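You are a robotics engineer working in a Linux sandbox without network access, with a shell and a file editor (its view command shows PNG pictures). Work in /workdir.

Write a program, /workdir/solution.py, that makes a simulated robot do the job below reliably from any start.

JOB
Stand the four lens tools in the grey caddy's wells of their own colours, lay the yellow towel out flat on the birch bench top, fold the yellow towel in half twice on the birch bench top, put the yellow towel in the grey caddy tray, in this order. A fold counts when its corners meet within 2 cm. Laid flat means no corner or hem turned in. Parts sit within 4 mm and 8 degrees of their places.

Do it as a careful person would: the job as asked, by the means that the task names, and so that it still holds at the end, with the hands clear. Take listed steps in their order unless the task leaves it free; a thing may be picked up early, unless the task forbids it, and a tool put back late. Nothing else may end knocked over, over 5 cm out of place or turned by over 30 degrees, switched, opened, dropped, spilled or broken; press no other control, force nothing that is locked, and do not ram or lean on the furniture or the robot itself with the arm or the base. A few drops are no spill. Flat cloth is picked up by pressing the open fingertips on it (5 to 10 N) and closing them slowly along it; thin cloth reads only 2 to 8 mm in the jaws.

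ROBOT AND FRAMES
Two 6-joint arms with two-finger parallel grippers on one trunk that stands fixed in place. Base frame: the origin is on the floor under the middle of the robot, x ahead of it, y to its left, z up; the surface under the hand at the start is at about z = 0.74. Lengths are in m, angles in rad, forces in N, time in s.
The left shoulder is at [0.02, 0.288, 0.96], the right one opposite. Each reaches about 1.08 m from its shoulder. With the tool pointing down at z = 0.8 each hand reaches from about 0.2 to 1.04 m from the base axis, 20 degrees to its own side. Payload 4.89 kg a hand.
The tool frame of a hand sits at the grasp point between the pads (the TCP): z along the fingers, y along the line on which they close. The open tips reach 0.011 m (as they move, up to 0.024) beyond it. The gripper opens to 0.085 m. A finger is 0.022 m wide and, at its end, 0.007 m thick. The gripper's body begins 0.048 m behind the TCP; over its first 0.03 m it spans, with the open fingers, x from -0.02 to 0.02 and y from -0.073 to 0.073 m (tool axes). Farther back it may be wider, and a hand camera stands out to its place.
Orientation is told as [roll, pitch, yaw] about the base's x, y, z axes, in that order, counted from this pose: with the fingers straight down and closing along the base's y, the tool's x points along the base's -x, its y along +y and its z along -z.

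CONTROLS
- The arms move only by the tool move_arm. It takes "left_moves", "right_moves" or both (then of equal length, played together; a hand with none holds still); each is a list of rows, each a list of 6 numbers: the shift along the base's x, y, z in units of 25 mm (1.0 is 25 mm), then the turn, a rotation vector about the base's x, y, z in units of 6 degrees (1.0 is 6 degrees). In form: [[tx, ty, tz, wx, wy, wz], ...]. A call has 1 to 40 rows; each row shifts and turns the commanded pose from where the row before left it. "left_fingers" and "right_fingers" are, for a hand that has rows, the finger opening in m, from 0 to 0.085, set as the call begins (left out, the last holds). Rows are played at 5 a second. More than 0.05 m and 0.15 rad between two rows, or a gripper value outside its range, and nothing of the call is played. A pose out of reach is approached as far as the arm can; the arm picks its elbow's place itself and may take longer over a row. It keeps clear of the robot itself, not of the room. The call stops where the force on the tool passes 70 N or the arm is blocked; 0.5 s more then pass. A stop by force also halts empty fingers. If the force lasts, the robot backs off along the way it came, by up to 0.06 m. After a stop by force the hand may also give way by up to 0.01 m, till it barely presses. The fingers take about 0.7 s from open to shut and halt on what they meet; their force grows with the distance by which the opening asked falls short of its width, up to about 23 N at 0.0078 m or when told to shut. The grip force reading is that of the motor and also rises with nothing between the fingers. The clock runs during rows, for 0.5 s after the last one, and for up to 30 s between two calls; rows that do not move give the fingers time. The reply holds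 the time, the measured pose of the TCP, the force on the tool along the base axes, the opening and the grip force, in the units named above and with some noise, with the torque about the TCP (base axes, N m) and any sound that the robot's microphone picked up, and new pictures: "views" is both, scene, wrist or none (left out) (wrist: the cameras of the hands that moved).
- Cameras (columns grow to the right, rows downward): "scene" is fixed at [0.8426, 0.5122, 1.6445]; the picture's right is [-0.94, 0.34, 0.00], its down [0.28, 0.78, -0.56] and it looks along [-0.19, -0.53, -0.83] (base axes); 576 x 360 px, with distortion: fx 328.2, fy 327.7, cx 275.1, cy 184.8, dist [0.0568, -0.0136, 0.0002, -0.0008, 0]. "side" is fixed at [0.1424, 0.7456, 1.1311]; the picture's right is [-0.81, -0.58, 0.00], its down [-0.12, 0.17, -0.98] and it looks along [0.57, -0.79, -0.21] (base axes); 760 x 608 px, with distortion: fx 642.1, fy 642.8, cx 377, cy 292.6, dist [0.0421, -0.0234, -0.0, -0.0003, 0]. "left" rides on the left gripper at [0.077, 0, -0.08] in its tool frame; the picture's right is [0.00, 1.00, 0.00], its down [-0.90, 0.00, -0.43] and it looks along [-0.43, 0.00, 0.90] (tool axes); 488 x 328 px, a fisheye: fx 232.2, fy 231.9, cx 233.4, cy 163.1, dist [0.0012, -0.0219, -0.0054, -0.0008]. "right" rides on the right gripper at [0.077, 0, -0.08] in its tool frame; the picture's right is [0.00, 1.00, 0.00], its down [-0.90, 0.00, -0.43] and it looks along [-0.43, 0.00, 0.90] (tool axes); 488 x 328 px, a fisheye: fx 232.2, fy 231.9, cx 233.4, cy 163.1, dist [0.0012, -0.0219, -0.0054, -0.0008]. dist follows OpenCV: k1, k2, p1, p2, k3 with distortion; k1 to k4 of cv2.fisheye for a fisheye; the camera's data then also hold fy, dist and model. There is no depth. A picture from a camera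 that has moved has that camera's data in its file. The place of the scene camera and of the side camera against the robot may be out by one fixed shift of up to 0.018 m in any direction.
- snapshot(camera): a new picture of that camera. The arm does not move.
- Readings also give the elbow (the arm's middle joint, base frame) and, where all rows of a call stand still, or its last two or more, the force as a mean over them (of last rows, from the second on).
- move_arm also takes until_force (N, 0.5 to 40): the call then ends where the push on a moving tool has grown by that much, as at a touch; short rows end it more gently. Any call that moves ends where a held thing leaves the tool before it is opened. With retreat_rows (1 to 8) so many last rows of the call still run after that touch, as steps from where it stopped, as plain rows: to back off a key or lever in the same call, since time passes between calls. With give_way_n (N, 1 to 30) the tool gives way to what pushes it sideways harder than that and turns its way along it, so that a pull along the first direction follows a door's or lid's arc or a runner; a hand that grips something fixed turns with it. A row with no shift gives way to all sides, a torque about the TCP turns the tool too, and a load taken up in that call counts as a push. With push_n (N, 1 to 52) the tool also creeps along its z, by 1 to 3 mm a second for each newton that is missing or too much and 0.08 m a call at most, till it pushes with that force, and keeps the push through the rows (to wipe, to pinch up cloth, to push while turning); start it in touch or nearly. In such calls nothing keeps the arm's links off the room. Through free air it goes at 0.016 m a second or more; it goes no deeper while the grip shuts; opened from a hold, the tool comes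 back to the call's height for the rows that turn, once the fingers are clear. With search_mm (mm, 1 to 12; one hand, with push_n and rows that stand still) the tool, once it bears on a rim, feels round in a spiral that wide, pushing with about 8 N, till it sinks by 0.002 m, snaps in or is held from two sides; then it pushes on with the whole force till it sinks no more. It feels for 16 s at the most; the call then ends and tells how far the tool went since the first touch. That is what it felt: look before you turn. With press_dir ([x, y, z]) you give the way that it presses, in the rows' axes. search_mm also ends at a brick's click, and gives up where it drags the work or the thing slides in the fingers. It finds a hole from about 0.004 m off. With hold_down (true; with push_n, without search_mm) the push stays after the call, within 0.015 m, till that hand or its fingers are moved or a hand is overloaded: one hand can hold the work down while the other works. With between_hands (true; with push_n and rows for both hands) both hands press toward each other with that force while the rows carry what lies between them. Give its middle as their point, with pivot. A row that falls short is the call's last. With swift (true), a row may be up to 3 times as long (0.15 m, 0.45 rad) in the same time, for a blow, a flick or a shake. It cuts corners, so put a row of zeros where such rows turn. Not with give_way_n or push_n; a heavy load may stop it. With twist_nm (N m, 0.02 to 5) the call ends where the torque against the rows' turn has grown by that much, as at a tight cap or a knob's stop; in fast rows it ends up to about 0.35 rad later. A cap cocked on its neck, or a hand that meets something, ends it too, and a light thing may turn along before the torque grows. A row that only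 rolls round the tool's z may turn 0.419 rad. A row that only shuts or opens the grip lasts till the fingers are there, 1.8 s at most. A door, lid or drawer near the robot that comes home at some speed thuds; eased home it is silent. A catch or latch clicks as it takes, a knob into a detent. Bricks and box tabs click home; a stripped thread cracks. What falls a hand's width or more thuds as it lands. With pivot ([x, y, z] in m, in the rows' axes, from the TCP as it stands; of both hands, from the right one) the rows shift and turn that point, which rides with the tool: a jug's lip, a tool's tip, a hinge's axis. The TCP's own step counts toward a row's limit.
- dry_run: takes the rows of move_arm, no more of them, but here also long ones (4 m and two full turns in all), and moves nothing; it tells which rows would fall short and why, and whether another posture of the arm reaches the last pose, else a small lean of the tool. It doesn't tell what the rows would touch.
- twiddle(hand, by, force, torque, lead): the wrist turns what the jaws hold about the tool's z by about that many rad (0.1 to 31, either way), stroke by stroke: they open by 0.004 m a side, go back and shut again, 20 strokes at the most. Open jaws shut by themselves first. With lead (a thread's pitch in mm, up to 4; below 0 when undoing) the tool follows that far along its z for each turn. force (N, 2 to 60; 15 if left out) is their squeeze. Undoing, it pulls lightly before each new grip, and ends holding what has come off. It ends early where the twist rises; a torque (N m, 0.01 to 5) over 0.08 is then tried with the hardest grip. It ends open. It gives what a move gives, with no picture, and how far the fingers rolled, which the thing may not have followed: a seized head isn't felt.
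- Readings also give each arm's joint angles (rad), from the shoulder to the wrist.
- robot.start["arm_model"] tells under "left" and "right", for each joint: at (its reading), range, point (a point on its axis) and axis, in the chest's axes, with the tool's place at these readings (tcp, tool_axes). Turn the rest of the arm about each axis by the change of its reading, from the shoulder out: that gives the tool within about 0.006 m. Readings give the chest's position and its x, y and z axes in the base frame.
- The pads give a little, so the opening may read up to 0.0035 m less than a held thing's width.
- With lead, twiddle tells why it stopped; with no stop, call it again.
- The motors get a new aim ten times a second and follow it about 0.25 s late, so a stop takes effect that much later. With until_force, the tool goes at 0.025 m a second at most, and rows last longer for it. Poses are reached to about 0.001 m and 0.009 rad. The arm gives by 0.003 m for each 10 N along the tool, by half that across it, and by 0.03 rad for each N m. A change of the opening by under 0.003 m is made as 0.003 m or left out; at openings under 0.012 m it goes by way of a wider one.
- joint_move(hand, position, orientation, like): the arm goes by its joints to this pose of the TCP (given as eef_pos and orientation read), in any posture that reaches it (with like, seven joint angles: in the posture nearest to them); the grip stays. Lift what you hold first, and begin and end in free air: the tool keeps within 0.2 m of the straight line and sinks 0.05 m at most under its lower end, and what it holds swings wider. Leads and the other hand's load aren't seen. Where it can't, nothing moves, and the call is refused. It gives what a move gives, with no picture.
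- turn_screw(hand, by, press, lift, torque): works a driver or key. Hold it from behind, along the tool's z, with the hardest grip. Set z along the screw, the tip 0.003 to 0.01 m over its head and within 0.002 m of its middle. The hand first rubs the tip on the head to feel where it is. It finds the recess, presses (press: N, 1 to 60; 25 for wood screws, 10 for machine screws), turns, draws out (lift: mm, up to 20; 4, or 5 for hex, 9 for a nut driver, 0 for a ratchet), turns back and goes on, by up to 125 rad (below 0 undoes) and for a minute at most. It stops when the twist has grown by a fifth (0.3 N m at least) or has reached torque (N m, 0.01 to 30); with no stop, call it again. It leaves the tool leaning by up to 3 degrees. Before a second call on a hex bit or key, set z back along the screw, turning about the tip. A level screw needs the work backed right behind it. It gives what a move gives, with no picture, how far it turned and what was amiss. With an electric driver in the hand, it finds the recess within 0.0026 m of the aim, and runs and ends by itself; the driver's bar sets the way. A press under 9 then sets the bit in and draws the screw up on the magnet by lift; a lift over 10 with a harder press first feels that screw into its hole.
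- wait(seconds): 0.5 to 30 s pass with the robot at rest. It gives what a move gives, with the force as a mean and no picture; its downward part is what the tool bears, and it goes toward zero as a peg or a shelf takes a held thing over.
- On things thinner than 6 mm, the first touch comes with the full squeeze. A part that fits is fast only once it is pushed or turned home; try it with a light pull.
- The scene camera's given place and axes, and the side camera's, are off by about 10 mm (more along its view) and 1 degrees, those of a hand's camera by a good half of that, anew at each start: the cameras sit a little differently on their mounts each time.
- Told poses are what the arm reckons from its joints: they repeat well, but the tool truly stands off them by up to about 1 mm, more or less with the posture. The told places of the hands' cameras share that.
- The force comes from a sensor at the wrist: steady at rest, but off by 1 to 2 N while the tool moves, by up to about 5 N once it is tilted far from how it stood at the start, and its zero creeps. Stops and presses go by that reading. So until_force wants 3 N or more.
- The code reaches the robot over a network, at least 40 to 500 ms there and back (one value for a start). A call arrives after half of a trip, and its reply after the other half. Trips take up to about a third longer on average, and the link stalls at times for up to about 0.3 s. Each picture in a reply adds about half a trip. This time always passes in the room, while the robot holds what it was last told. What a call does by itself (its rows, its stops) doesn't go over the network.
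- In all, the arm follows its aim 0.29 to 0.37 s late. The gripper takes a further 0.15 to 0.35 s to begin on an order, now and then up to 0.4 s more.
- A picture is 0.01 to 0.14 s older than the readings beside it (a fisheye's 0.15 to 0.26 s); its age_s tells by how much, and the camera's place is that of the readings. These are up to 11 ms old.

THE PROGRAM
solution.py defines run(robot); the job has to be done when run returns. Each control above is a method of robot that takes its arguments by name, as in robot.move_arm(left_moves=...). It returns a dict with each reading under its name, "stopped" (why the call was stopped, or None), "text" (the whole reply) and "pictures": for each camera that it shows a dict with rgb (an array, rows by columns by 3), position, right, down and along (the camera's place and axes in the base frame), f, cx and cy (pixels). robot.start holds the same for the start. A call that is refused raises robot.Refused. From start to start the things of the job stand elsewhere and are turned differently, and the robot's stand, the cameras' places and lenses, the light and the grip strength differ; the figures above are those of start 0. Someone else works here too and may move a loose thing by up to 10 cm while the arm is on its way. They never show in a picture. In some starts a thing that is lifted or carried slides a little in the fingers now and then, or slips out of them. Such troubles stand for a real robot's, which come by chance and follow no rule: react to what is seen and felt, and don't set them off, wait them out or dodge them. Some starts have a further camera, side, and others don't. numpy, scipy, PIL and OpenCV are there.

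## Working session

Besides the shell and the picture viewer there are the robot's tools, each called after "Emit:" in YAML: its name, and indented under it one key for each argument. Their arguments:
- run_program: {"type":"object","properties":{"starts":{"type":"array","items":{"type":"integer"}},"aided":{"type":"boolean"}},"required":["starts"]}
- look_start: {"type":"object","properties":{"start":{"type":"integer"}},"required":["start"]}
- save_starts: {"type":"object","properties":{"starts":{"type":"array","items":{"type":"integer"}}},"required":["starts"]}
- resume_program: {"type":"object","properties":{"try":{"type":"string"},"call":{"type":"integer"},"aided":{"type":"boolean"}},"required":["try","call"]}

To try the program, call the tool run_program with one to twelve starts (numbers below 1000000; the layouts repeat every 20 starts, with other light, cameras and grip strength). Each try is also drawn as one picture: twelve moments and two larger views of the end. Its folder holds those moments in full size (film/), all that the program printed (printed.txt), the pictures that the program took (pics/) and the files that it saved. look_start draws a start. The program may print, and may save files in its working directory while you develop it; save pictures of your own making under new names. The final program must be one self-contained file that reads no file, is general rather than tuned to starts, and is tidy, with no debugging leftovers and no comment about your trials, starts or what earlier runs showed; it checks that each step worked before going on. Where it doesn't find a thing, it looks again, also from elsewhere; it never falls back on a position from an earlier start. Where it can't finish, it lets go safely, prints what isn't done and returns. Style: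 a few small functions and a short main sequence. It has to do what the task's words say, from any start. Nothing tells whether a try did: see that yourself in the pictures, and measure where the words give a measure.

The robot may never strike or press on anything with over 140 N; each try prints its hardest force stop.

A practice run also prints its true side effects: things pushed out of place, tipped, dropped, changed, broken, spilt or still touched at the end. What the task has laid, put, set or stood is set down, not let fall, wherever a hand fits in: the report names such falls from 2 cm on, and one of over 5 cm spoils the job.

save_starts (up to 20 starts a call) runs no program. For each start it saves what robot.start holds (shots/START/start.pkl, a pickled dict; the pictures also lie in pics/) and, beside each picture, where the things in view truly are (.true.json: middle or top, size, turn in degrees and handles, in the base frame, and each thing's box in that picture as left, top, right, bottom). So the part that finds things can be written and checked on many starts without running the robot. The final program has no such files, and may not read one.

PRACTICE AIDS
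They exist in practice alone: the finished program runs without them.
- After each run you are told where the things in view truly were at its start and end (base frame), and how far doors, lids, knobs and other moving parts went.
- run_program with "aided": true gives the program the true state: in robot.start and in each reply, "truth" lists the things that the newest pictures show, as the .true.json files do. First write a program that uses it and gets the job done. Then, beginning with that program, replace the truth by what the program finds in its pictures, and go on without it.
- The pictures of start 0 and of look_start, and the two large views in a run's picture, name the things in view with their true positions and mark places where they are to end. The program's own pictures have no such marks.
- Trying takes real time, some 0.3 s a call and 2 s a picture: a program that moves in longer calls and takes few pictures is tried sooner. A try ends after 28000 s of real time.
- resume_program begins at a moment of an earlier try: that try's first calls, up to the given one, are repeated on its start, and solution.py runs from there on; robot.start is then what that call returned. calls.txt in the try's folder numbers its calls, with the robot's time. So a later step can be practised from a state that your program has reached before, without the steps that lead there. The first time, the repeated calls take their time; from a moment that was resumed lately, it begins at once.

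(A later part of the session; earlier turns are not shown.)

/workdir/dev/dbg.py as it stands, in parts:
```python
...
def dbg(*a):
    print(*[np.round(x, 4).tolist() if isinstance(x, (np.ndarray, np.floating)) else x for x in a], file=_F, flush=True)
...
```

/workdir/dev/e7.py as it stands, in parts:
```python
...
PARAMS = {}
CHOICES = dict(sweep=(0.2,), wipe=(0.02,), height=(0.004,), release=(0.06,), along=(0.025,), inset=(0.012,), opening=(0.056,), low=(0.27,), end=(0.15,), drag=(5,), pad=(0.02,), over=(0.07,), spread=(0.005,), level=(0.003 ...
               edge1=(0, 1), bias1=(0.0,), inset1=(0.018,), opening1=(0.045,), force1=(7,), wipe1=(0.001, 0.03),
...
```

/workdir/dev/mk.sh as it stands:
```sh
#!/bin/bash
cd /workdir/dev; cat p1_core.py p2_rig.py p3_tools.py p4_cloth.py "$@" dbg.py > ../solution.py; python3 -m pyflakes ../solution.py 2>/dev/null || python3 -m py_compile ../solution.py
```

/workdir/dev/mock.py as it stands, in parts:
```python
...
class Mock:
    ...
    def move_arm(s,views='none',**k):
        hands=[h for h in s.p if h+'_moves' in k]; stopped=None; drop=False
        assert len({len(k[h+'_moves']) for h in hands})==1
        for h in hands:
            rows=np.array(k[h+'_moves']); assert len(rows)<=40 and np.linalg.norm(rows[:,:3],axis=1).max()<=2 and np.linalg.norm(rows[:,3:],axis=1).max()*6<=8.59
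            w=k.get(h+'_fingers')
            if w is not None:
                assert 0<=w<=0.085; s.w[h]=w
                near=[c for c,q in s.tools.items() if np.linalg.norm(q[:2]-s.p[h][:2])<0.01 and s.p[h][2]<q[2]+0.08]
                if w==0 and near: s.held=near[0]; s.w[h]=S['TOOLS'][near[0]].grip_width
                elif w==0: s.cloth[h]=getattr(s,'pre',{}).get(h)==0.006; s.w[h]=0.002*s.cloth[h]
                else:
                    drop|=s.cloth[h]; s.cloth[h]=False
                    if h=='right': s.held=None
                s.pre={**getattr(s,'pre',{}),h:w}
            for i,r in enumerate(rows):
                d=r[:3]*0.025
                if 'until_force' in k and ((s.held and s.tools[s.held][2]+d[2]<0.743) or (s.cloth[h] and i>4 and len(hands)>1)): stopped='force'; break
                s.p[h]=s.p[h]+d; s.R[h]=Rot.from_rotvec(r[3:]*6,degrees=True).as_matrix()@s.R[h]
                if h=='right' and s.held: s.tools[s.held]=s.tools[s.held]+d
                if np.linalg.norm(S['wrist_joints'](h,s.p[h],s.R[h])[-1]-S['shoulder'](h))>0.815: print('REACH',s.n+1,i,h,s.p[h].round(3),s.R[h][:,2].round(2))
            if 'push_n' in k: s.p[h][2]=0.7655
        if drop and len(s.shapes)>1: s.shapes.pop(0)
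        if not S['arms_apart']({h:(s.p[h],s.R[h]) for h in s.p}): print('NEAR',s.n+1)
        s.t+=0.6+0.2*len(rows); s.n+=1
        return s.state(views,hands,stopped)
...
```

```bash
cd /workdir/dev; sed -i "s/s.cloth\[h\]=getattr(s,'pre',{}).get(h)==0.006;/s.cloth[h]='push_n' in k;/" mock.py; ./mk.sh e7.py; for b in "0.95 0.15" "0.75 0.35"; do python3 mock.py $b 3 2>&1 | awk '{print $1,$2,$4}' | uniq | tail -12; grep -E "^(ROUND|FOLD|TRAY|GIVE|Trace)" /tmp/mock/dbg.txt | cut -c1-120 | head -12; done
```

```text
NEAR 202 
NEAR 203 
NEAR 204 
NEAR 205 
NEAR 206 
done  
ROUND cover 0.19 False [0.1418, 0.1397, 0.1443, 0.1095] [0.0007, 0.0007, 0.002, 0.0001] [0.0612, 0.3601] {'sweep': 0.2, 
ROUND cover 0.47 False [0.3179, 0.3169, 0.1015, 0.2887] [0.0026, 0.0024, 0.001, 0.0033] [0.0612, 0.3601] {'sweep': 0.2, 
ROUND cover 0.89 False [0.3098, 0.2788, 0.31, 0.2784] [0.0014, 0.002, 0.0006, 0.0011] [0.0612, 0.3601] {'sweep': 0.2, 'w
ROUND cover 0.89 False [0.3097, 0.2793, 0.31, 0.2784] [0.0018, 0.0014, 0.0002, 0.0011] [0.0612, 0.3601] {'sweep': 0.2, '
ROUND cover 0.98 True [0.3097, 0.3087, 0.3099, 0.3082] [0.0016, 0.0012, 0.0007, 0.0016] [0.0612, 0.3601] {'sweep': 0.2, 
ROUND cover 0.98 True [0.3096, 0.3084, 0.3099, 0.3081] [0.0016, 0.0011, 0.0006, 0.0015] [0.0612, 0.3601] {'sweep': 0.2, 
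FOLD1 [0.309, 0.3089, 0.3097, 0.3097] [0.0016, 0.0009, 0.0009, 0.0013] None [0.002, 0.002] {'sweep': 0.2, 'wipe': 0.02, 
ROUND cover 0.98 True [0.3097, 0.3087, 0.31, 0.3083] [0.0016, 0.0012, 0.0006, 0.0016] [0.0612, 0.3601] {'sweep': 0.2, 'w
ROUND cover 0.98 True [0.3096, 0.3085, 0.31, 0.3082] [0.0016, 0.0011, 0.0006, 0.0016] [0.0612, 0.3601] {'sweep': 0.2, 'w
FOLD1 [0.3088, 0.309, 0.3097, 0.3093] [0.0023, 0.0013, 0.001, 0.0012] None [0.002, 0.002] {'sweep': 0.2, 'wipe': 0.02, '
ROUND cover 0.98 True [0.3096, 0.3085, 0.31, 0.3079] [0.0016, 0.0012, 0.0005, 0.0016] [0.0612, 0.3601] {'sweep': 0.2, 'w
ROUND cover 0.98 True [0.3097, 0.3089, 0.31, 0.3082] [0.0016, 0.0012, 0.0008, 0.0016] [0.0612, 0.3601] {'sweep': 0.2, 'w
done  
ROUND cover 0.19 False [0.1424, 0.1412, 0.1448, 0.1098] [0.0005, 0.0005, 0.0012, 0.0016] [0.061, 0.36] {'sweep': 0.2, 'w
ROUND cover 0.47 False [0.0837, 0.2429, 0.4197, 0.2504] [0.0009, 0.0002, 0.0005, 0.0003] [0.061, 0.36] {'sweep': 0.2, 'w
ROUND cover 0.90 False [0.3105, 0.2823, 0.3098, 0.282] [0.0011, 0.003, 0.0007, 0.0011] [0.061, 0.36] {'sweep': 0.2, 'wip
ROUND cover 0.90 False [0.3105, 0.2824, 0.3098, 0.2823] [0.001, 0.0028, 0.0007, 0.0011] [0.061, 0.36] {'sweep': 0.2, 'wi
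ROUND cover 0.99 True [0.3103, 0.3122, 0.31, 0.3117] [0.0017, 0.0028, 0.0009, 0.0013] [0.061, 0.36] {'sweep': 0.2, 'wipe
ROUND cover 0.99 True [0.3103, 0.3122, 0.31, 0.3119] [0.0017, 0.0028, 0.0008, 0.0014] [0.061, 0.36] {'sweep': 0.2, 'wipe
FOLD1 [0.3095, 0.3108, 0.3107, 0.3115] [0.001, 0.0011, 0.0016, 0.0014] None [0.002, 0.002] {'sweep': 0.2, 'wipe': 0.02, 
ROUND cover 0.99 True [0.3105, 0.312, 0.31, 0.312] [0.001, 0.003, 0.0006, 0.0013] [0.061, 0.36] {'sweep': 0.2, 'wipe': 0
ROUND cover 0.99 True [0.3104, 0.3123, 0.3099, 0.312] [0.0016, 0.0028, 0.001, 0.0013] [0.061, 0.36] {'sweep': 0.2, 'wipe
FOLD1 [0.3095, 0.311, 0.3107, 0.3112] [0.0012, 0.0011, 0.0018, 0.0005] None [0.002, 0.002] {'sweep': 0.2, 'wipe': 0.02, 
ROUND cover 0.99 True [0.3104, 0.3122, 0.3099, 0.3121] [0.0015, 0.0023, 0.0013, 0.001] [0.061, 0.36] {'sweep': 0.2, 'wip
ROUND cover 0.99 True [0.3104, 0.3121, 0.3099, 0.3122] [0.0015, 0.0021, 0.0017, 0.0008] [0.061, 0.36] {'sweep': 0.2, 'wi
```

```bash
cd /workdir/dev; python3 mock.py 0.95 0.15 3 2>&1 | awk '{print $1,$2,$4}' | uniq | head -12 | tr '\n' ';'; grep -E "^#(5[0-9]|6[0-9]|7[0-9]|8[0-9]|9[0-9]|10[0-9]) " /tmp/mock/dbg.txt | sed -E 's/F\[0, 0, 0\] //g; s/r=[0-9]+ //' | cut -c1-150 | tail -52
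```

```text
NEAR 202 ;NEAR 203 ;NEAR 204 ;NEAR 205 ;NEAR 206 ;done  ;#58 t=121.0 6 R [0.8775, -0.0171, 0.7704] [-2, 0, -47] w0.0560/0 {'views': 'wrist', 'until_force': 12} 
#59 t=122.2 3 R [0.8775, -0.0171, 0.7655] [-2, 0, -47] w0.0560/0 {'push_n': 7, 'press_dir': [0, 0, -1]} 
#60 t=123.4 3 R [0.8775, -0.0171, 0.7655] [-2, 0, -47] w0.0020/30 {'push_n': 7, 'press_dir': [0, 0, -1], 'right_fingers': 0.0} 
#61 t=124.4 2 R [0.8775, -0.0171, 0.7775] [-2, 0, -47] w0.0020/30 {'views': 'wrist'} 
#62 t=125.2 1 L [0.5, 0.48, 1.01] [0, 0, 0] w0.0850/0 {} 
#63 t=127.6 9 R [0.8688, -0.0214, 1.1479] [23, -7, -48] w0.0020/30 {} 
#64 t=128.4 1 R [0.8538, -0.0138, 1.1476] [20, -6, -48] w0.0020/30 {} 
#65 t=130.8 9 R [0.7115, 0.0101, 0.794] [0, 0, -47] w0.0020/30 {} 
#66 t=131.6 1 R [0.7115, 0.0101, 0.794] [0, 0, -47] w0.0400/0 {'right_fingers': 0.04} 
#67 t=132.8 3 R [0.7115, 0.0101, 0.9] [0, 0, -47] w0.0400/0 {'views': 'wrist'} 
#68 t=136.4 15 L [0.7323, 0.0101, 1.1619] [0, -6, 0] w0.0850/0 R [0.6614, -0.3698, 1.02] [0, 0, 0] w0.0850/0 {'views': 'wrist', 'left_fingers': 0.085,
#69 t=139.4 12 L [0.8577, -0.0014, 0.8144] [-2, 0, -43] w0.0560/0 R [0.6756, -0.1927, 0.8144] [2, 0, -45] w0.0560/0 {'views': 'wrist', 'left_fingers':
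#70 t=141.0 5 L [0.8588, 0.0006, 0.7704] [-2, 0, -43] w0.0560/0 R [0.6755, -0.1917, 0.7704] [2, 0, -45] w0.0560/0 {'views': 'wrist', 'until_force': 12
#71 t=142.2 3 L [0.8588, 0.0006, 0.7655] [-2, 0, -43] w0.0560/0 R [0.6755, -0.1917, 0.7655] [2, 0, -45] w0.0560/0 {'push_n': 7, 'press_dir': [0, 0, -1
#72 t=143.4 3 L [0.8588, 0.0006, 0.7655] [-2, 0, -43] w0.0020/30 R [0.6755, -0.1917, 0.7655] [2, 0, -45] w0.0020/30 {'push_n': 7, 'press_dir': [0, 0, 
#73 t=144.4 2 L [0.8588, 0.0006, 0.7775] [-2, 0, -43] w0.0020/30 R [0.6755, -0.1917, 0.7775] [2, 0, -45] w0.0020/30 {'views': 'wrist'} 
#74 t=145.8 4 L [0.8365, 0.0752, 0.924] [0, 0, -21] w0.0020/30 R [0.7421, -0.1606, 0.924] [0, 0, -23] w0.0020/30 {} 
#75 t=147.4 5 L [0.7815, 0.1371, 1.114] [0, 0, 0] w0.0020/30 R [0.7815, -0.1169, 1.114] [0, 0, -1] w0.0020/30 {} 
#76 t=151.4 17 L [0.7815, 0.1616, 1.114] [0, 0, 0] w0.0020/30 R [0.7815, -0.1413, 1.114] [0, 0, -1] w0.0020/30 {'views': 'both', 'until_force': 3} 
#77 t=153.6 8 L [1.0236, 0.1585, 1.0943] [0, -48, 1] w0.0020/30 R [1.0236, -0.1383, 1.0945] [2, -48, -2] w0.0020/30 {} 
#78 t=154.6 2 L [1.0254, 0.1585, 1.0352] [0, -42, 1] w0.0020/30 R [1.0254, -0.1383, 1.0353] [1, -42, -2] w0.0020/30 {} 
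#79 t=158.0 14 L [0.7015, 0.1586, 0.794] [0, 0, 0] w0.0020/30 R [0.7015, -0.1383, 0.794] [0, 0, -1] w0.0020/30 {} 
#80 t=159.2 3 L [0.6615, 0.1585, 0.768] [0, 0, 0] w0.0020/30 R [0.6615, -0.1384, 0.768] [0, 0, -1] w0.0020/30 {'views': 'wrist'} 
#81 t=160.4 3 L [0.6415, 0.1685, 0.768] [0, 0, 0] w0.0600/0 R [0.6415, -0.1484, 0.768] [0, 0, -1] w0.0600/0 {'views': 'wrist', 'left_fingers': 0.06, '
#82 t=161.6 3 L [0.6415, 0.1685, 0.9] [0, 0, 0] w0.0600/0 R [0.6415, -0.1484, 0.9] [0, 0, -1] w0.0600/0 {'views': 'wrist'} 
#83 t=164.2 10 L [0.7322, 0.0102, 1.1619] [0, -6, 0] w0.0850/0 R [0.6615, -0.3698, 1.02] [0, 0, 0] w0.0850/0 {'views': 'wrist', 'left_fingers': 0.085,
#84 t=166.6 9 L [0.7602, 0.1042, 0.814] [0, 0, 0] w0.0200/0 R [0.7601, -0.1257, 0.814] [0, 0, 0] w0.0200/0 {'left_fingers': 0.02, 'right_fingers': 0.0
#85 t=168.0 4 L [0.7601, 0.1042, 0.769] [0, 0, 0] w0.0200/0 R [0.7602, -0.1257, 0.769] [0, 0, 0] w0.0200/0 {'views': 'wrist', 'until_force': 12} 
#86 t=169.2 3 L [0.7601, 0.1042, 0.7655] [0, 0, 0] w0.0200/0 R [0.7602, -0.1257, 0.7655] [0, 0, 0] w0.0200/0 {'push_n': 5, 'press_dir': [0, 0, -1]} 
#87 t=172.0 11 L [0.6414, 0.1301, 0.7655] [0, 0, 0] w0.0200/0 R [0.6415, -0.1099, 0.7655] [0, 0, 0] w0.0200/0 {'views': 'wrist', 'push_n': 5, 'press_d
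#88 t=173.4 4 L [0.6414, 0.1301, 0.8455] [0, 0, 0] w0.0200/0 R [0.6415, -0.1099, 0.8455] [0, 0, 0] w0.0200/0 {'views': 'wrist'} 
#89 t=175.8 9 L [0.7418, 0.0101, 1.0995] [0, 0, 0] w0.0850/0 R [0.6115, -0.3699, 1.02] [0, 0, 0] w0.0850/0 {'views': 'wrist', 'left_fingers': 0.085, '
#90 t=178.6 11 L [0.9431, 0.1139, 0.8153] [0, -8, 0] w0.0200/0 R [0.9417, -0.1352, 0.8153] [0, -8, 0] w0.0200/0 {'left_fingers': 0.02, 'right_fingers'
#91 t=180.0 4 L [0.9432, 0.1139, 0.7703] [0, -8, 0] w0.0200/0 R [0.9417, -0.1353, 0.7703] [0, -8, 0] w0.0200/0 {'views': 'wrist', 'until_force': 12} 
#92 t=181.2 3 L [0.9432, 0.1139, 0.7655] [0, -8, 0] w0.0200/0 R [0.9417, -0.1353, 0.7655] [0, -8, 0] w0.0200/0 {'push_n': 5, 'press_dir': [0, 0, -1]} 
#93 t=182.2 2 L [0.9442, 0.1361, 0.7655] [0, -8, 0] w0.0200/0 R [0.9441, -0.1159, 0.7655] [0, -8, 0] w0.0200/0 {'views': 'wrist', 'push_n': 5, 'press_
#94 t=183.6 4 L [0.9442, 0.1361, 0.8455] [0, -8, 0] w0.0200/0 R [0.9441, -0.1159, 0.8455] [0, -8, 0] w0.0200/0 {'views': 'wrist'} 
#95 t=186.6 12 L [0.7322, 0.0101, 1.1619] [0, -6, 0] w0.0850/0 R [0.6615, -0.3699, 1.02] [0, 0, 0] w0.0850/0 {'views': 'wrist', 'left_fingers': 0.085,
#96 t=190.0 14 L [0.9435, 0.1179, 0.8157] [-2, -8, 1] w0.0560/0 R [0.9435, -0.1402, 0.8157] [2, -8, -3] w0.0560/0 {'views': 'wrist', 'left_fingers': 0
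#97 t=191.6 5 L [0.9455, 0.12, 0.7717] [-2, -8, 1] w0.0560/0 R [0.9454, -0.1401, 0.7717] [2, -8, -3] w0.0560/0 {'views': 'wrist', 'until_force': 12} 
#98 t=192.8 3 L [0.9455, 0.12, 0.7655] [-2, -8, 1] w0.0560/0 R [0.9454, -0.1401, 0.7655] [2, -8, -3] w0.0560/0 {'push_n': 7, 'press_dir': [0, 0, -1]} 
#99 t=194.0 3 L [0.9455, 0.12, 0.7655] [-2, -8, 1] w0.0020/30 R [0.9454, -0.1401, 0.7655] [2, -8, -3] w0.0020/30 {'push_n': 7, 'press_dir': [0, 0, -1]
#100 t=195.0 2 L [0.9455, 0.12, 0.7775] [-2, -8, 1] w0.0020/30 R [0.9454, -0.1401, 0.7775] [2, -8, -3] w0.0020/30 {'views': 'wrist'} 
#101 t=196.4 4 L [0.8802, 0.1242, 0.924] [0, 0, 1] w0.0020/30 R [0.8801, -0.1243, 0.924] [0, 0, -2] w0.0020/30 {} 
#102 t=198.0 5 L [0.7814, 0.1345, 1.114] [0, 0, 1] w0.0020/30 R [0.7815, -0.1142, 1.114] [0, 0, -2] w0.0020/30 {} 
#103 t=202.2 18 L [0.7814, 0.1583, 1.114] [0, 0, 1] w0.0020/30 R [0.7815, -0.138, 1.114] [0, 0, -2] w0.0020/30 {'views': 'both', 'until_force': 3} 
#104 t=204.6 9 L [1.0237, 0.1552, 1.0943] [-1, -48, 1] w0.0020/30 R [1.0228, -0.135, 1.094] [3, -51, -4] w0.0020/30 {} 
#105 t=205.6 2 L [1.0254, 0.1552, 1.0353] [-1, -42, 1] w0.0020/30 R [1.0245, -0.135, 1.0351] [2, -45, -3] w0.0020/30 {} 
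#106 t=209.0 14 L [0.7015, 0.1552, 0.794] [0, 0, 1] w0.0020/30 R [0.7015, -0.135, 0.794] [0, 0, -2] w0.0020/30 {} 
#107 t=210.2 3 L [0.6614, 0.1552, 0.768] [0, 0, 1] w0.0020/30 R [0.6615, -0.135, 0.768] [0, 0, -2] w0.0020/30 {'views': 'wrist'} 
#108 t=211.4 3 L [0.6414, 0.1652, 0.768] [0, 0, 1] w0.0600/0 R [0.6415, -0.145, 0.768] [0, 0, -2] w0.0600/0 {'views': 'wrist', 'left_fingers': 0.06, '
#109 t=212.6 3 L [0.6414, 0.1652, 0.9] [0, 0, 1] w0.0600/0 R [0.6415, -0.145, 0.9] [0, 0, -2] w0.0600/0 {'views': 'wrist'} 
```

```bash
cd /workdir/dev; sed -i 's/low=(0.27,)/low=(0.27, 0.32)/' e7.py; ./mk.sh e7.py
```

```text
(no output)
```

Emit:
run_program:
  starts: [56,57,58,59,60,61,62,63,66,67,68,69]
  aided: true

```text
start 56: the program ran to its end; ended at 290 s after 113 calls; force stops 0; side effects: none; picture: runs/030_start56/film.png
truly, at the start (base frame, m): blue spray bottle middle [0.528, -0.285, 0.787], turned 103.0 degrees; red blower middle [0.563, -0.186, 0.796], turned -171.0 degrees; green swab tube middle [0.556, -0.423, 0.78], turned -49.0 degrees; orange brush middle [0.574, -0.278, 0.781], turned -81.0 degrees; yellow towel middle [0.747, 0.037, 0.758], its own corners [[0.779, 0.071, 0.741], [0.858, 0.046, 0.755], [0.679, -0.035, 0.741], [0.65, 0.106, 0.742]], 32% lying open; birch bench top top [0.852, 0.2, 0.74], turned -90.0 degrees; grey caddy tray top [0.795, -0.3, 0.744], turned -90.0 degrees; teal t-shirt middle [0.742, 0.413, 0.784], its own corners (two of the hem, then the upper outer ends) [[0.648, 0.405, 0.743], [0.752, 0.431, 0.742], [0.661, 0.284, 0.752], [0.673, 0.472, 0.741]], the middle of its top edge [0.852, 0.381, 0.745], 12% lying open; grey caddy middle [0.767, -0.3, 0.753], turned -90.0 degrees
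truly, at the end (base frame, m): blue spray bottle middle [0.528, -0.285, 0.787], turned 103.0 degrees; red blower middle [0.563, -0.186, 0.796], turned -171.0 degrees; green swab tube middle [0.556, -0.423, 0.78], turned -49.0 degrees; orange brush middle [0.609, -0.349, 0.75], turned 1.0 degrees; yellow towel middle [0.747, 0.037, 0.758], its own corners [[0.779, 0.071, 0.741], [0.858, 0.046, 0.755], [0.679, -0.035, 0.741], [0.65, 0.106, 0.742]], 32% lying open; birch bench top top [0.852, 0.2, 0.74], turned -90.0 degrees; grey caddy tray top [0.795, -0.3, 0.744], turned -90.0 degrees; grey caddy middle [0.767, -0.3, 0.753], turned -90.0 degrees; teal t-shirt middle [0.742, 0.413, 0.784], its own corners (two of the hem, then the upper outer ends) [[0.648, 0.405, 0.743], [0.752, 0.431, 0.742], [0.661, 0.284, 0.752], [0.673, 0.472, 0.741]], the middle of its top edge [0.852, 0.381, 0.745], 12% lying open; folded teal t-shirt middle [0.733, 0.696, 0.769], turned -89.0 degrees; folded teal t-shirt middle [0.75, 0.701, 0.749], turned -91.0 degrees

start 57: the program ran to its end; ended at 385 s after 166 calls; force stops 0; side effects: none; picture: runs/030_start57/film.png
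truly, at the start (base frame, m): blue spray bottle middle [0.62, -0.241, 0.787], turned -90.0 degrees; red blower middle [0.626, -0.099, 0.796], turned -94.0 degrees; green swab tube middle [0.611, -0.304, 0.78], turned 60.0 degrees; orange brush middle [0.639, -0.165, 0.781], turned -110.0 degrees; yellow towel middle [0.707, 0.179, 0.757], its own corners [[0.732, 0.197, 0.741], [0.818, 0.189, 0.748], [0.632, 0.134, 0.741], [0.561, 0.206, 0.746]], 31% lying open; birch bench top top [0.902, 0.3, 0.74], turned -90.0 degrees; grey caddy tray top [0.845, -0.2, 0.744], turned -90.0 degrees; grey caddy middle [0.817, -0.2, 0.753], turned -90.0 degrees
truly, at the end (base frame, m): blue spray bottle middle [0.704, -0.116, 0.791], turned -89.0 degrees; red blower middle [0.705, -0.175, 0.8], turned -139.0 degrees; green swab tube middle [0.705, -0.235, 0.784], turned 76.0 degrees; orange brush middle [0.704, -0.288, 0.785], turned -110.0 degrees; yellow towel middle [0.651, 0.116, 0.742], its own corners [[0.808, 0.268, 0.741], [0.58, 0.255, 0.746], [0.552, -0.023, 0.764], [0.743, 0.026, 0.741]], 78% lying open; birch bench top top [0.902, 0.3, 0.74], turned -90.0 degrees; grey caddy tray top [0.845, -0.2, 0.744], turned -90.0 degrees; grey caddy middle [0.817, -0.2, 0.753], turned -90.0 degrees

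start 58: the program ran to its end; ended at 487 s after 207 calls; force stops 0; side effects: none; picture: runs/030_start58/film.png
truly, at the start (base frame, m): blue spray bottle middle [0.447, -0.237, 0.787], turned 105.0 degrees; red blower middle [0.459, -0.072, 0.796], turned 54.0 degrees; green swab tube middle [0.541, -0.351, 0.78], turned -100.0 degrees; orange brush middle [0.473, -0.161, 0.781], turned -114.0 degrees; yellow towel middle [0.582, 0.198, 0.756], its own corners [[0.618, 0.196, 0.741], [0.672, 0.136, 0.745], [0.499, 0.2, 0.741], [0.46, 0.273, 0.741]], 32% lying open; birch bench top top [0.752, 0.3, 0.74], turned -90.0 degrees; grey caddy tray top [0.695, -0.2, 0.744], turned -90.0 degrees; grey caddy middle [0.667, -0.2, 0.753], turned -90.0 degrees; teal t-shirt middle [0.641, 0.513, 0.784], its own corners (two of the hem, then the upper outer ends) [[0.548, 0.505, 0.743], [0.652, 0.531, 0.742], [0.561, 0.384, 0.752], [0.573, 0.572, 0.741]], the middle of its top edge [0.752, 0.481, 0.745], 12% lying open
truly, at the end (base frame, m): blue spray bottle middle [0.555, -0.116, 0.791], turned 104.0 degrees; red blower middle [0.554, -0.176, 0.8], turned 9.0 degrees; green swab tube middle [0.554, -0.235, 0.784], turned -85.0 degrees; orange brush middle [0.554, -0.288, 0.785], turned -84.0 degrees; yellow towel middle [0.692, -0.2, 0.748], its own corners [[0.615, -0.125, 0.748], [0.619, -0.121, 0.748], [0.619, -0.12, 0.749], [0.614, -0.151, 0.752]], 27% lying open; birch bench top top [0.752, 0.3, 0.74], turned -90.0 degrees; grey caddy tray top [0.695, -0.2, 0.744], turned -90.0 degrees; grey caddy middle [0.667, -0.2, 0.753], turned -90.0 degrees; teal t-shirt middle [0.641, 0.513, 0.784], its own corners (two of the hem, then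 the upper outer ends) [[0.548, 0.505, 0.743], [0.652, 0.531, 0.742], [0.561, 0.384, 0.752], [0.573, 0.572, 0.741]], the middle of its top edge [0.752, 0.481, 0.745], 12% lying open; folded teal t-shirt middle [0.633, 0.796, 0.769], turned -89.0 degrees; folded teal t-shirt middle [0.65, 0.801, 0.749], turned -91.0 degrees

start 59: the program ran to its end; ended at 411 s after 161 calls; force stops 0; side effects: none; picture: runs/030_start59/film.png
truly, at the start (base frame, m): blue spray bottle middle [0.575, -0.162, 0.787], turned -99.0 degrees; red blower middle [0.561, -0.026, 0.796], turned -90.0 degrees; green swab tube middle [0.59, -0.261, 0.78], turned -160.0 degrees; orange brush middle [0.593, -0.111, 0.781], turned -78.0 degrees; yellow towel middle [0.72, 0.178, 0.76], its own corners [[0.748, 0.202, 0.741], [0.843, 0.174, 0.76], [0.631, 0.149, 0.741], [0.636, 0.214, 0.741]], 27% lying open; birch bench top top [0.852, 0.35, 0.74], turned -90.0 degrees; grey caddy tray top [0.795, -0.15, 0.744], turned -90.0 degrees; grey caddy middle [0.767, -0.15, 0.753], turned -90.0 degrees; teal t-shirt middle [0.741, 0.563, 0.784], its own corners (two of the hem, then the upper outer ends) [[0.648, 0.555, 0.743], [0.752, 0.581, 0.742], [0.661, 0.434, 0.752], [0.673, 0.622, 0.741]], the middle of its top edge [0.852, 0.531, 0.745], 12% lying open
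truly, at the end (base frame, m): blue spray bottle middle [0.653, -0.066, 0.791], turned -101.0 degrees; red blower middle [0.655, -0.126, 0.8], turned -134.0 degrees; green swab tube middle [0.655, -0.187, 0.784], turned 156.0 degrees; orange brush middle [0.654, -0.239, 0.785], turned -78.0 degrees; yellow towel middle [0.614, 0.219, 0.736], its own corners [[0.488, 0.37, 0.695], [0.481, 0.089, 0.691], [0.763, 0.055, 0.741], [0.754, 0.352, 0.741]], 86% lying open; birch bench top top [0.852, 0.35, 0.74], turned -90.0 degrees; grey caddy tray top [0.795, -0.15, 0.744], turned -90.0 degrees; grey caddy middle [0.767, -0.15, 0.753], turned -90.0 degrees

start 60: the program ran to its end; ended at 385 s after 155 calls; force stops 0; side effects: none; picture: runs/030_start60/film.png
truly, at the start (base frame, m): blue spray bottle middle [0.579, -0.445, 0.787], turned 146.0 degrees; red blower middle [0.56, -0.194, 0.796], turned 10.0 degrees; green swab tube middle [0.591, -0.333, 0.78], turned -180.0 degrees; orange brush middle [0.577, -0.288, 0.781], turned -118.0 degrees; yellow towel middle [0.748, 0.044, 0.758], its own corners [[0.78, 0.047, 0.741], [0.851, 0.005, 0.751], [0.65, 0.012, 0.741], [0.66, 0.116, 0.747]], 25% lying open; birch bench top top [0.852, 0.2, 0.74], turned -90.0 degrees; grey caddy tray top [0.795, -0.3, 0.744], turned -90.0 degrees; grey caddy middle [0.767, -0.3, 0.753], turned -90.0 degrees
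truly, at the end (base frame, m): blue spray bottle middle [0.655, -0.215, 0.791], turned 146.0 degrees; red blower middle [0.655, -0.275, 0.8], turned -34.0 degrees; green swab tube middle [0.655, -0.336, 0.784], turned 136.0 degrees; orange brush middle [0.654, -0.389, 0.785], turned -118.0 degrees; yellow towel middle [0.642, 0.03, 0.743], its own corners [[0.561, 0.202, 0.745], [0.554, -0.091, 0.742], [0.766, -0.15, 0.741], [0.809, 0.16, 0.741]], 85% lying open; birch bench top top [0.852, 0.2, 0.74], turned -90.0 degrees; grey caddy tray top [0.795, -0.3, 0.744], turned -90.0 degrees; grey caddy middle [0.767, -0.3, 0.753], turned -90.0 degrees

start 61: the program ran to its end; ended at 454 s after 166 calls; force stops 0; side effects: none; picture: runs/030_start61/film.png
truly, at the start (base frame, m): blue spray bottle middle [0.624, -0.303, 0.787], turned -115.0 degrees; red blower middle [0.62, -0.122, 0.796], turned -154.0 degrees; green swab tube middle [0.623, -0.372, 0.78], turned -126.0 degrees; orange brush middle [0.64, -0.254, 0.781], turned -79.0 degrees; yellow towel middle [0.816, 0.103, 0.758], its own corners [[0.836, 0.12, 0.744], [0.92, 0.11, 0.75], [0.759, 0.018, 0.741], [0.718, 0.115, 0.741]], 26% lying open; birch bench top top [0.902, 0.25, 0.74], turned -90.0 degrees; grey caddy tray top [0.845, -0.25, 0.744], turned -90.0 degrees; grey caddy middle [0.817, -0.25, 0.753], turned -90.0 degrees
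truly, at the end (base frame, m): blue spray bottle middle [0.704, -0.165, 0.791], turned -115.0 degrees; red blower middle [0.703, -0.225, 0.8], turned 162.0 degrees; green swab tube middle [0.705, -0.286, 0.784], turned -126.0 degrees; orange brush middle [0.704, -0.337, 0.785], turned -79.0 degrees; yellow towel middle [0.846, -0.265, 0.752], its own corners [[0.771, -0.193, 0.748], [0.794, -0.179, 0.745], [0.767, -0.207, 0.745], [0.77, -0.196, 0.763]], 24% lying open; birch bench top top [0.902, 0.25, 0.74], turned -90.0 degrees; grey caddy tray top [0.845, -0.25, 0.744], turned -90.0 degrees; grey caddy middle [0.817, -0.25, 0.753], turned -90.0 degrees; teal t-shirt middle [0.792, 0.463, 0.784], its own corners (two of the hem, then the upper outer ends) [[0.698, 0.455, 0.743], [0.802, 0.481, 0.742], [0.711, 0.334, 0.752], [0.723, 0.522, 0.741]], the middle of its top edge [0.902, 0.431, 0.745], 12% lying open

start 62: the program ran to its end; ended at 302 s after 115 calls; force stops 0; side effects: none; picture: runs/030_start62/film.png
truly, at the start (base frame, m): blue spray bottle middle [0.581, -0.374, 0.787], turned 29.0 degrees; red blower middle [0.516, -0.244, 0.796], turned 41.0 degrees; green swab tube middle [0.515, -0.105, 0.78], turned -79.0 degrees; orange brush middle [0.496, -0.151, 0.781], turned -84.0 degrees; yellow towel middle [0.654, 0.147, 0.758], its own corners [[0.68, 0.182, 0.741], [0.768, 0.156, 0.756], [0.586, 0.022, 0.741], [0.56, 0.18, 0.741]], 28% lying open; birch bench top top [0.802, 0.3, 0.74], turned -90.0 degrees; grey caddy tray top [0.745, -0.2, 0.744], turned -90.0 degrees; grey caddy middle [0.717, -0.2, 0.753], turned -90.0 degrees; teal t-shirt middle [0.691, 0.513, 0.784], its own corners (two of the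 hem, then the upper outer ends) [[0.598, 0.505, 0.743], [0.702, 0.531, 0.742], [0.611, 0.384, 0.752], [0.623, 0.572, 0.741]], the middle of its top edge [0.802, 0.481, 0.745], 12% lying open
truly, at the end (base frame, m): blue spray bottle middle [0.604, -0.116, 0.791], turned 29.0 degrees; red blower middle [0.604, -0.176, 0.8], turned 85.0 degrees; green swab tube middle [0.604, -0.235, 0.784], turned -124.0 degrees; orange brush middle [0.604, -0.289, 0.785], turned -84.0 degrees; yellow towel middle [0.654, 0.147, 0.758], its own corners [[0.68, 0.182, 0.741], [0.768, 0.156, 0.756], [0.586, 0.022, 0.741], [0.56, 0.18, 0.741]], 28% lying open; birch bench top top [0.802, 0.3, 0.74], turned -90.0 degrees; grey caddy tray top [0.745, -0.2, 0.744], turned -90.0 degrees; grey caddy middle [0.717, -0.2, 0.753], turned -90.0 degrees; teal t-shirt middle [0.691, 0.513, 0.784], its own corners (two of the hem, then the upper outer ends) [[0.598, 0.505, 0.743], [0.702, 0.531, 0.742], [0.611, 0.384, 0.752], [0.623, 0.572, 0.741]], the middle of its top edge [0.802, 0.481, 0.745], 12% lying open; folded teal t-shirt middle [0.683, 0.796, 0.769], turned -89.0 degrees

start 63: the program ran to its end; ended at 504 s after 187 calls; force stops 0; side effects: none; picture: runs/030_start63/film.png
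truly, at the start (base frame, m): blue spray bottle middle [0.567, -0.194, 0.787], turned -32.0 degrees; red blower middle [0.585, -0.023, 0.796], turned 179.0 degrees; green swab tube middle [0.59, -0.264, 0.78], turned 180.0 degrees; orange brush middle [0.575, -0.099, 0.781], turned -94.0 degrees; yellow towel middle [0.667, 0.254, 0.759], its own corners [[0.696, 0.252, 0.741], [0.749, 0.202, 0.744], [0.563, 0.22, 0.741], [0.621, 0.34, 0.741]], 24% lying open; birch bench top top [0.852, 0.35, 0.74], turned -90.0 degrees; grey caddy tray top [0.795, -0.15, 0.744], turned -90.0 degrees; grey caddy middle [0.767, -0.15, 0.753], turned -90.0 degrees; teal t-shirt middle [0.741, 0.563, 0.784], its own corners (two of the hem, then the upper outer ends) [[0.648, 0.555, 0.743], [0.752, 0.581, 0.742], [0.661, 0.434, 0.752], [0.673, 0.622, 0.741]], the middle of its top edge [0.852, 0.531, 0.745], 12% lying open
truly, at the end (base frame, m): blue spray bottle middle [0.654, -0.065, 0.791], turned -33.0 degrees; red blower middle [0.654, -0.125, 0.8], turned 135.0 degrees; green swab tube middle [0.655, -0.186, 0.784], turned 150.0 degrees; orange brush middle [0.655, -0.237, 0.785], turned -94.0 degrees; yellow towel middle [0.799, -0.146, 0.749], its own corners [[0.722, -0.082, 0.749], [0.733, -0.063, 0.745], [0.733, -0.061, 0.746], [0.739, -0.061, 0.748]], 26% lying open; birch bench top top [0.852, 0.35, 0.74], turned -90.0 degrees; grey caddy tray top [0.795, -0.15, 0.744], turned -90.0 degrees; grey caddy middle [0.767, -0.15, 0.753], turned -90.0 degrees; teal t-shirt middle [0.741, 0.563, 0.784], its own corners (two of the hem, then the upper outer ends) [[0.648, 0.555, 0.743], [0.752, 0.581, 0.742], [0.661, 0.434, 0.752], [0.673, 0.622, 0.741]], the middle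 of its top edge [0.852, 0.531, 0.745], 12% lying open

start 66: the program ran to its end; ended at 434 s after 160 calls; force stops 0; side effects: none; picture: runs/030_start66/film.png
truly, at the start (base frame, m): blue spray bottle middle [0.492, -0.368, 0.787], turned 42.0 degrees; red blower middle [0.525, -0.203, 0.796], turned 33.0 degrees; green swab tube middle [0.49, -0.42, 0.78], turned 91.0 degrees; orange brush middle [0.54, -0.318, 0.781], turned -95.0 degrees; yellow towel middle [0.718, 0.05, 0.76], its own corners [[0.724, 0.072, 0.741], [0.812, 0.045, 0.741], [0.651, -0.032, 0.741], [0.612, 0.084, 0.742]], 27% lying open; birch bench top top [0.802, 0.2, 0.74], turned -90.0 degrees; grey caddy tray top [0.745, -0.3, 0.744], turned -90.0 degrees; grey caddy middle [0.717, -0.3, 0.753], turned -90.0 degrees; teal t-shirt middle [0.692, 0.413, 0.784], its own corners (two of the hem, then the upper outer ends) [[0.598, 0.405, 0.743], [0.702, 0.431, 0.742], [0.611, 0.284, 0.752], [0.623, 0.472, 0.741]], the middle of its top edge [0.802, 0.381, 0.745], 12% lying open
truly, at the end (base frame, m): blue spray bottle middle [0.604, -0.216, 0.791], turned 42.0 degrees; red blower middle [0.604, -0.276, 0.8], turned 78.0 degrees; green swab tube middle [0.604, -0.336, 0.784], turned 151.0 degrees; orange brush middle [0.605, -0.388, 0.785], turned -96.0 degrees; yellow towel middle [0.754, -0.3, 0.749], its own corners [[0.685, -0.24, 0.752], [0.667, -0.274, 0.757], [0.677, -0.205, 0.747], [0.685, -0.208, 0.756]], 30% lying open; birch bench top top [0.802, 0.2, 0.74], turned -90.0 degrees; grey caddy tray top [0.745, -0.3, 0.744], turned -90.0 degrees; grey caddy middle [0.717, -0.3, 0.753], turned -90.0 degrees; teal t-shirt middle [0.692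, 0.413, 0.784], its own corners (two of the hem, then the upper outer ends) [[0.598, 0.405, 0.743], [0.702, 0.431, 0.742], [0.611, 0.284, 0.752], [0.623, 0.472, 0.741]], the middle of its top edge [0.802, 0.381, 0.745], 12% lying open; folded teal t-shirt middle [0.683, 0.696, 0.769], turned -89.0 degrees; folded teal t-shirt middle [0.7, 0.701, 0.749], turned -91.0 degrees

start 67: the program ran to its end; ended at 273 s after 114 calls; force stops 0; side effects: none; picture: runs/030_start67/film.png
truly, at the start (base frame, m): blue spray bottle middle [0.64, -0.453, 0.787], turned -164.0 degrees; red blower middle [0.596, -0.245, 0.796], turned -165.0 degrees; green swab tube middle [0.58, -0.427, 0.78], turned 161.0 degrees; orange brush middle [0.636, -0.331, 0.781], turned -130.0 degrees; yellow towel middle [0.738, 0.058, 0.758], its own corners [[0.756, 0.068, 0.741], [0.841, 0.018, 0.758], [0.65, -0.002, 0.741], [0.621, 0.106, 0.741]], 28% lying open; birch bench top top [0.902, 0.15, 0.74], turned -90.0 degrees; grey caddy tray top [0.845, -0.35, 0.744], turned -90.0 degrees; grey caddy middle [0.817, -0.35, 0.753], turned -90.0 degrees; teal t-shirt middle [0.792, 0.363, 0.784], its own corners (two of the hem, then the upper outer ends) [[0.698, 0.355, 0.743], [0.802, 0.381, 0.742], [0.711, 0.234, 0.752], [0.723, 0.422, 0.741]], the middle of its top edge [0.902, 0.331, 0.745], 12% lying open
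truly, at the end (base frame, m): blue spray bottle middle [0.704, -0.266, 0.791], turned -166.0 degrees; red blower middle [0.705, -0.325, 0.8], turned 149.0 degrees; green swab tube middle [0.705, -0.387, 0.784], turned -154.0 degrees; orange brush middle [0.703, -0.437, 0.785], turned -125.0 degrees; yellow towel middle [0.738, 0.058, 0.758], its own corners [[0.756, 0.068, 0.741], [0.841, 0.018, 0.758], [0.65, -0.002, 0.741], [0.621, 0.106, 0.741]], 28% lying open; birch bench top top [0.902, 0.15, 0.74], turned -90.0 degrees; grey caddy tray top [0.845, -0.35, 0.744], turned -90.0 degrees; grey caddy middle [0.817, -0.35, 0.753], turned -90.0 degrees; teal t-shirt middle [0.792, 0.363, 0.784], its own corners (two of the hem, then the upper outer ends) [[0.698, 0.355, 0.743], [0.802, 0.381, 0.742], [0.711, 0.234, 0.752], [0.723, 0.422, 0.741]], the middle of its top edge [0.902, 0.331, 0.745], 12% lying open; folded teal t-shirt middle [0.784, 0.646, 0.769], turned -89.0 degrees; folded teal t-shirt middle [0.801, 0.651, 0.749], turned -91.0 degrees

start 68: the program ran to its end; ended at 451 s after 211 calls; force stops 0; side effects: none; picture: runs/030_start68/film.png
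truly, at the start (base frame, m): blue spray bottle middle [0.616, -0.183, 0.787], turned 16.0 degrees; red blower middle [0.58, 0.147, 0.796], turned 15.0 degrees; green swab tube middle [0.636, -0.287, 0.78], turned -158.0 degrees; orange brush middle [0.598, -0.082, 0.781], turned -56.0 degrees; yellow towel middle [0.769, 0.212, 0.759], its own corners [[0.795, 0.225, 0.745], [0.88, 0.221, 0.757], [0.708, 0.121, 0.741], [0.648, 0.191, 0.741]], 26% lying open; birch bench top top [0.902, 0.35, 0.74], turned -90.0 degrees; grey caddy tray top [0.845, -0.15, 0.744], turned -90.0 degrees; grey caddy middle [0.817, -0.15, 0.753], turned -90.0 degrees; teal t-shirt middle [0.792, 0.563, 0.784], its own corners (two of the hem, then the upper outer ends) [[0.698, 0.555, 0.743], [0.802, 0.581, 0.742], [0.711, 0.434, 0.752], [0.723, 0.622, 0.741]], the middle of its top edge [0.902, 0.531, 0.745], 12% lying open
truly, at the end (base frame, m): blue spray bottle middle [0.703, -0.066, 0.791], turned 14.0 degrees; red blower middle [0.705, -0.126, 0.8], turned -31.0 degrees; green swab tube middle [0.705, -0.186, 0.784], turned -113.0 degrees; orange brush middle [0.703, -0.237, 0.785], turned -55.0 degrees; yellow towel middle [0.769, 0.212, 0.759], its own corners [[0.795, 0.225, 0.745], [0.88, 0.221, 0.757], [0.708, 0.121, 0.741], [0.648, 0.191, 0.741]], 26% lying open; birch bench top top [0.902, 0.35, 0.74], turned -90.0 degrees; grey caddy tray top [0.845, -0.15, 0.744], turned -90.0 degrees; grey caddy middle [0.817, -0.15, 0.753], turned -90.0 degrees; teal t-shirt middle [0.792, 0.563, 0.784], its own corners (two of the hem, then the upper outer ends) [[0.698, 0.555, 0.743], [0.802, 0.581, 0.742], [0.711, 0.434, 0.752], [0.723, 0.622, 0.741]], the middle of its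 top edge [0.902, 0.531, 0.745], 12% lying open

start 69: the program ran to its end; ended at 314 s after 114 calls; force stops 0; side effects: none; picture: runs/030_start69/film.png
truly, at the start (base frame, m): blue spray bottle middle [0.629, -0.163, 0.787], turned 62.0 degrees; red blower middle [0.636, -0.045, 0.796], turned 4.0 degrees; green swab tube middle [0.669, -0.275, 0.78], turned -94.0 degrees; orange brush middle [0.646, -0.097, 0.781], turned -94.0 degrees; yellow towel middle [0.849, 0.174, 0.756], its own corners [[0.881, 0.179, 0.741], [0.942, 0.126, 0.746], [0.766, 0.16, 0.741], [0.747, 0.224, 0.741]], 28% lying open; birch bench top top [0.952, 0.3, 0.74], turned -90.0 degrees; grey caddy tray top [0.895, -0.2, 0.744], turned -90.0 degrees; teal t-shirt middle [0.842, 0.513, 0.784], its own corners (two of the hem, then the upper outer ends) [[0.748, 0.505, 0.743], [0.852, 0.531, 0.742], [0.761, 0.384, 0.752], [0.773, 0.572, 0.741]], the middle of its top edge [0.952, 0.481, 0.745], 12% lying open; grey caddy middle [0.867, -0.2, 0.753], turned -90.0 degrees
truly, at the end (base frame, m): blue spray bottle middle [0.755, -0.115, 0.791], turned 62.0 degrees; red blower middle [0.753, -0.175, 0.8], turned 53.0 degrees; green swab tube middle [0.755, -0.235, 0.784], turned -146.0 degrees; orange brush middle [0.755, -0.289, 0.785], turned -94.0 degrees; yellow towel middle [0.849, 0.174, 0.756], its own corners [[0.881, 0.179, 0.741], [0.942, 0.126, 0.746], [0.766, 0.16, 0.741], [0.747, 0.224, 0.741]], 28% lying open; birch bench top top [0.952, 0.3, 0.74], turned -90.0 degrees; grey caddy tray top [0.895, -0.2, 0.744], turned -90.0 degrees; grey caddy middle [0.867, -0.2, 0.753], turned -90.0 degrees; teal t-shirt middle [0.842, 0.513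, 0.784], its own corners (two of the hem, then the upper outer ends) [[0.748, 0.505, 0.743], [0.852, 0.531, 0.742], [0.761, 0.384, 0.752], [0.773, 0.572, 0.741]], the middle of its top edge [0.952, 0.481, 0.745], 12% lying open
```

```bash
cd /workdir/dev; cat > st.py <<'E'
import sys,glob,re,ast
keys=sys.argv[2].split(',') if len(sys.argv)>2 else []
for d in sorted(glob.glob('../runs/%s_start*'%sys.argv[1]),key=lambda r:int(r.split('start')[-1])):
    out=''; t=0
    for l in open(d+'/dbg.txt'):
        if l.startswith('#'): t=l.split()[1][2:-2]
        mm=lambda s:' '.join('%d'%round(1000*x) for x in ast.literal_eval(s))
        P=ast.literal_eval(l[l.index('{'):]) if l.startswith(('FOLD','TRAY')) and '{' in l else {}
        if l.startswith('pick'): out+=' '+l.split()[1][0]
        elif l.startswith('   touch'): out+='.'
        elif l.startswith('   feet'): out+=' feet(%s)'%mm(l[8:].replace('nan','9'))
        elif l.startswith('ROUND'): out+=' %s%s'%(l.split()[2],'*' if 'True' in l else '')
        elif l.startswith('   way'): out+=' D'
        elif l.startswith('PINCH') and 'w0.000' in l: out+=' miss'
        elif l.startswith(('FOLD','TRAY')):
            a=re.findall(r'\[[^\[\]]*\]',l.split('{')[0]); tr=re.search(r"\('TRUE'.*?\)",l)
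            out+='\n     %s t=%s sides %s gaps %s %s %s %s\n    '%(l.split()[0],t,mm(a[0]),mm(a[1]),tr[0][9:-1] if tr else None,mm(a[-1]),{k:P[k] for k in keys if k[-1]==l[4:5].replace(' ','3')})
        elif l.startswith(('GIVE','Trace')): out+=' '+l.strip()
    print(d.split('start')[-1]+':',re.sub(r'\n\s*\n','\n',out).rstrip())
E
python3 st.py 030 edge1,wipe1,wipe2,opening3
```

```text
56:  o feet(-16 -18 -27 -30) o feet(-17 -18 -28 -30) o feet(-16 -18 -27 -30) o feet(-16 -18 -27 -30) o feet(-17 -18 -27 -30) o feet(-16 -18 -28 -30) o feet(-17 -18 -28 -30) o feet(-16 -18 -28 -30) GIVEUP not in its well: orange brush, green swab tube, blue spray bottle, red blower
57:  o. g. b. r. feet(2 4 -5 1) feet(1 4 -8 1) feet(1 3 -5 1) feet(1 3 -5 1) feet(1 3 -6 1) feet(1 3 -6 1) feet(1 4 -4 1) 0.31 D 0.55 D 0.68 D 0.78 D 0.78 GIVEUP time
58:  o. g. b. r. feet(0 1 2 0) 0.31 D 0.39 D 0.77 D 0.72 D 0.68 D 0.76 miss D 0.79 1.01*
     FOLD1 t=418 sides 315 161 321 157 gaps 2 0 5 8 [5, 19], 0.758 2 2 {'edge1': 1, 'wipe1': 0.03}
     FOLD2 t=462 sides 161 168 157 163 gaps 4 2 5 4 [6, 6, 12, 14, 17, 20], 0.768 6 4 {'wipe2': 0.03}
     TRAY t=487 sides 155 154 161 156 gaps 3 3 3 4 [1, 6, 6, 26, 31, 32], 0.771 1000 6000 6000 26000 31000 32000 {'opening3': 0.035}
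59:  o. g. b. r. feet(2 3 -3 1) 0.26 D 0.64 D 0.75 D 0.81 miss D 0.84 miss D 0.85 miss D 0.83 GIVEUP time
60:  o....... g.. b. r. feet(2 4 2 1) 0.25 D 0.30 0.20 D 0.49 D 0.73 0.98 D 0.86 GIVEUP time
61:  o. g. b. r... feet(1 4 0 0) 0.26 D 0.62 miss D 0.80 D 0.82 1.00*
     FOLD1 t=371 sides 316 160 316 158 gaps 2 1 7 2 [10, 18], 0.757 2 3 {'edge1': 0, 'wipe1': 0.001}
     FOLD2 t=421 sides 158 171 167 147 gaps 5 4 19 6 [17, 18, 24, 30, 41, 44], 0.766 4 4 {'wipe2': 0.001}
     TRAY t=453 sides 140 156 168 165 gaps 4 1 4 14 [15, 15, 21, 27, 34, 39], 0.782 15000 15000 21000 27000 34000 39000 {'opening3': 0.05}
62:  o... g. b. r. feet(1 1 -12 0) feet(2 2 -13 0) feet(1 2 -15 0) feet(1 1 -15 0) feet(2 2 -13 0) feet(1 2 -13 0) feet(2 2 -13 1) feet(2 1 -14 -1) GIVEUP not in its well: blue spray bottle
63:  o. g. b. r. feet(1 3 -3 1) 0.24 miss D 0.41 miss D 0.49 D 0.38 D 0.81 1.01*
     FOLD1 t=423 sides 318 159 316 158 gaps 2 1 8 6 [6, 7], 0.755 3 3 {'edge1': 0, 'wipe1': 0.001}
     FOLD2 t=474 sides 160 160 162 161 gaps 5 2 3 5 [4, 5, 7, 7, 8, 9], 0.762 5 5 {'wipe2': 0.03}
     TRAY t=503 sides 154 154 162 165 gaps 4 6 2 13 [2, 6, 7, 22, 24, 27], 0.774 2000 6000 7000 22000 24000 27000 {'opening3': 0.035}
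66:  o. b. r. g. feet(2 2 2 0) 0.27 D 0.64 D 0.81 D 0.83 1.01*
     FOLD1 t=348 sides 317 159 328 158 gaps 2 0 5 12 [10, 19], 0.757 3 3 {'edge1': 1, 'wipe1': 0.001}
     FOLD2 t=400 sides 166 179 168 165 gaps 3 9 14 4 [14, 19, 21, 34, 48, 54], 0.761 3 4 {'wipe2': 0.03}
     TRAY t=433 sides 172 168 194 156 gaps 3 1 15 2 [12, 32, 36, 39, 68, 70], 0.775 12000 32000 36000 39000 68000 70000 {'opening3': 0.05}
67:  o... g. b. r. feet(1 2 -13 1) feet(1 2 -13 2) feet(0 2 -12 1) feet(0 2 -12 1) feet(0 3 -13 1) feet(1 3 -11 1) feet(1 3 -12 1) feet(0 2 -11 1) GIVEUP not in its well: blue spray bottle
68:  o... g... b........................ feet(1 3 -27 -30) b........................ feet(1 3 -26 -30) b. r. feet(1 3 -5 1) feet(1 3 -6 1) feet(2 2 -5 1) b feet(1 2 1 2) GIVEUP time
69:  o. g. b. r... feet(3 4 -9 0) feet(2 3 -10 1) feet(2 3 -10 1) feet(3 3 -10 0) feet(3 4 -9 0) feet(2 3 -11 1) feet(2 4 -10 0) feet(2 3 -10 0) GIVEUP not in its well: blue spray bottle
```

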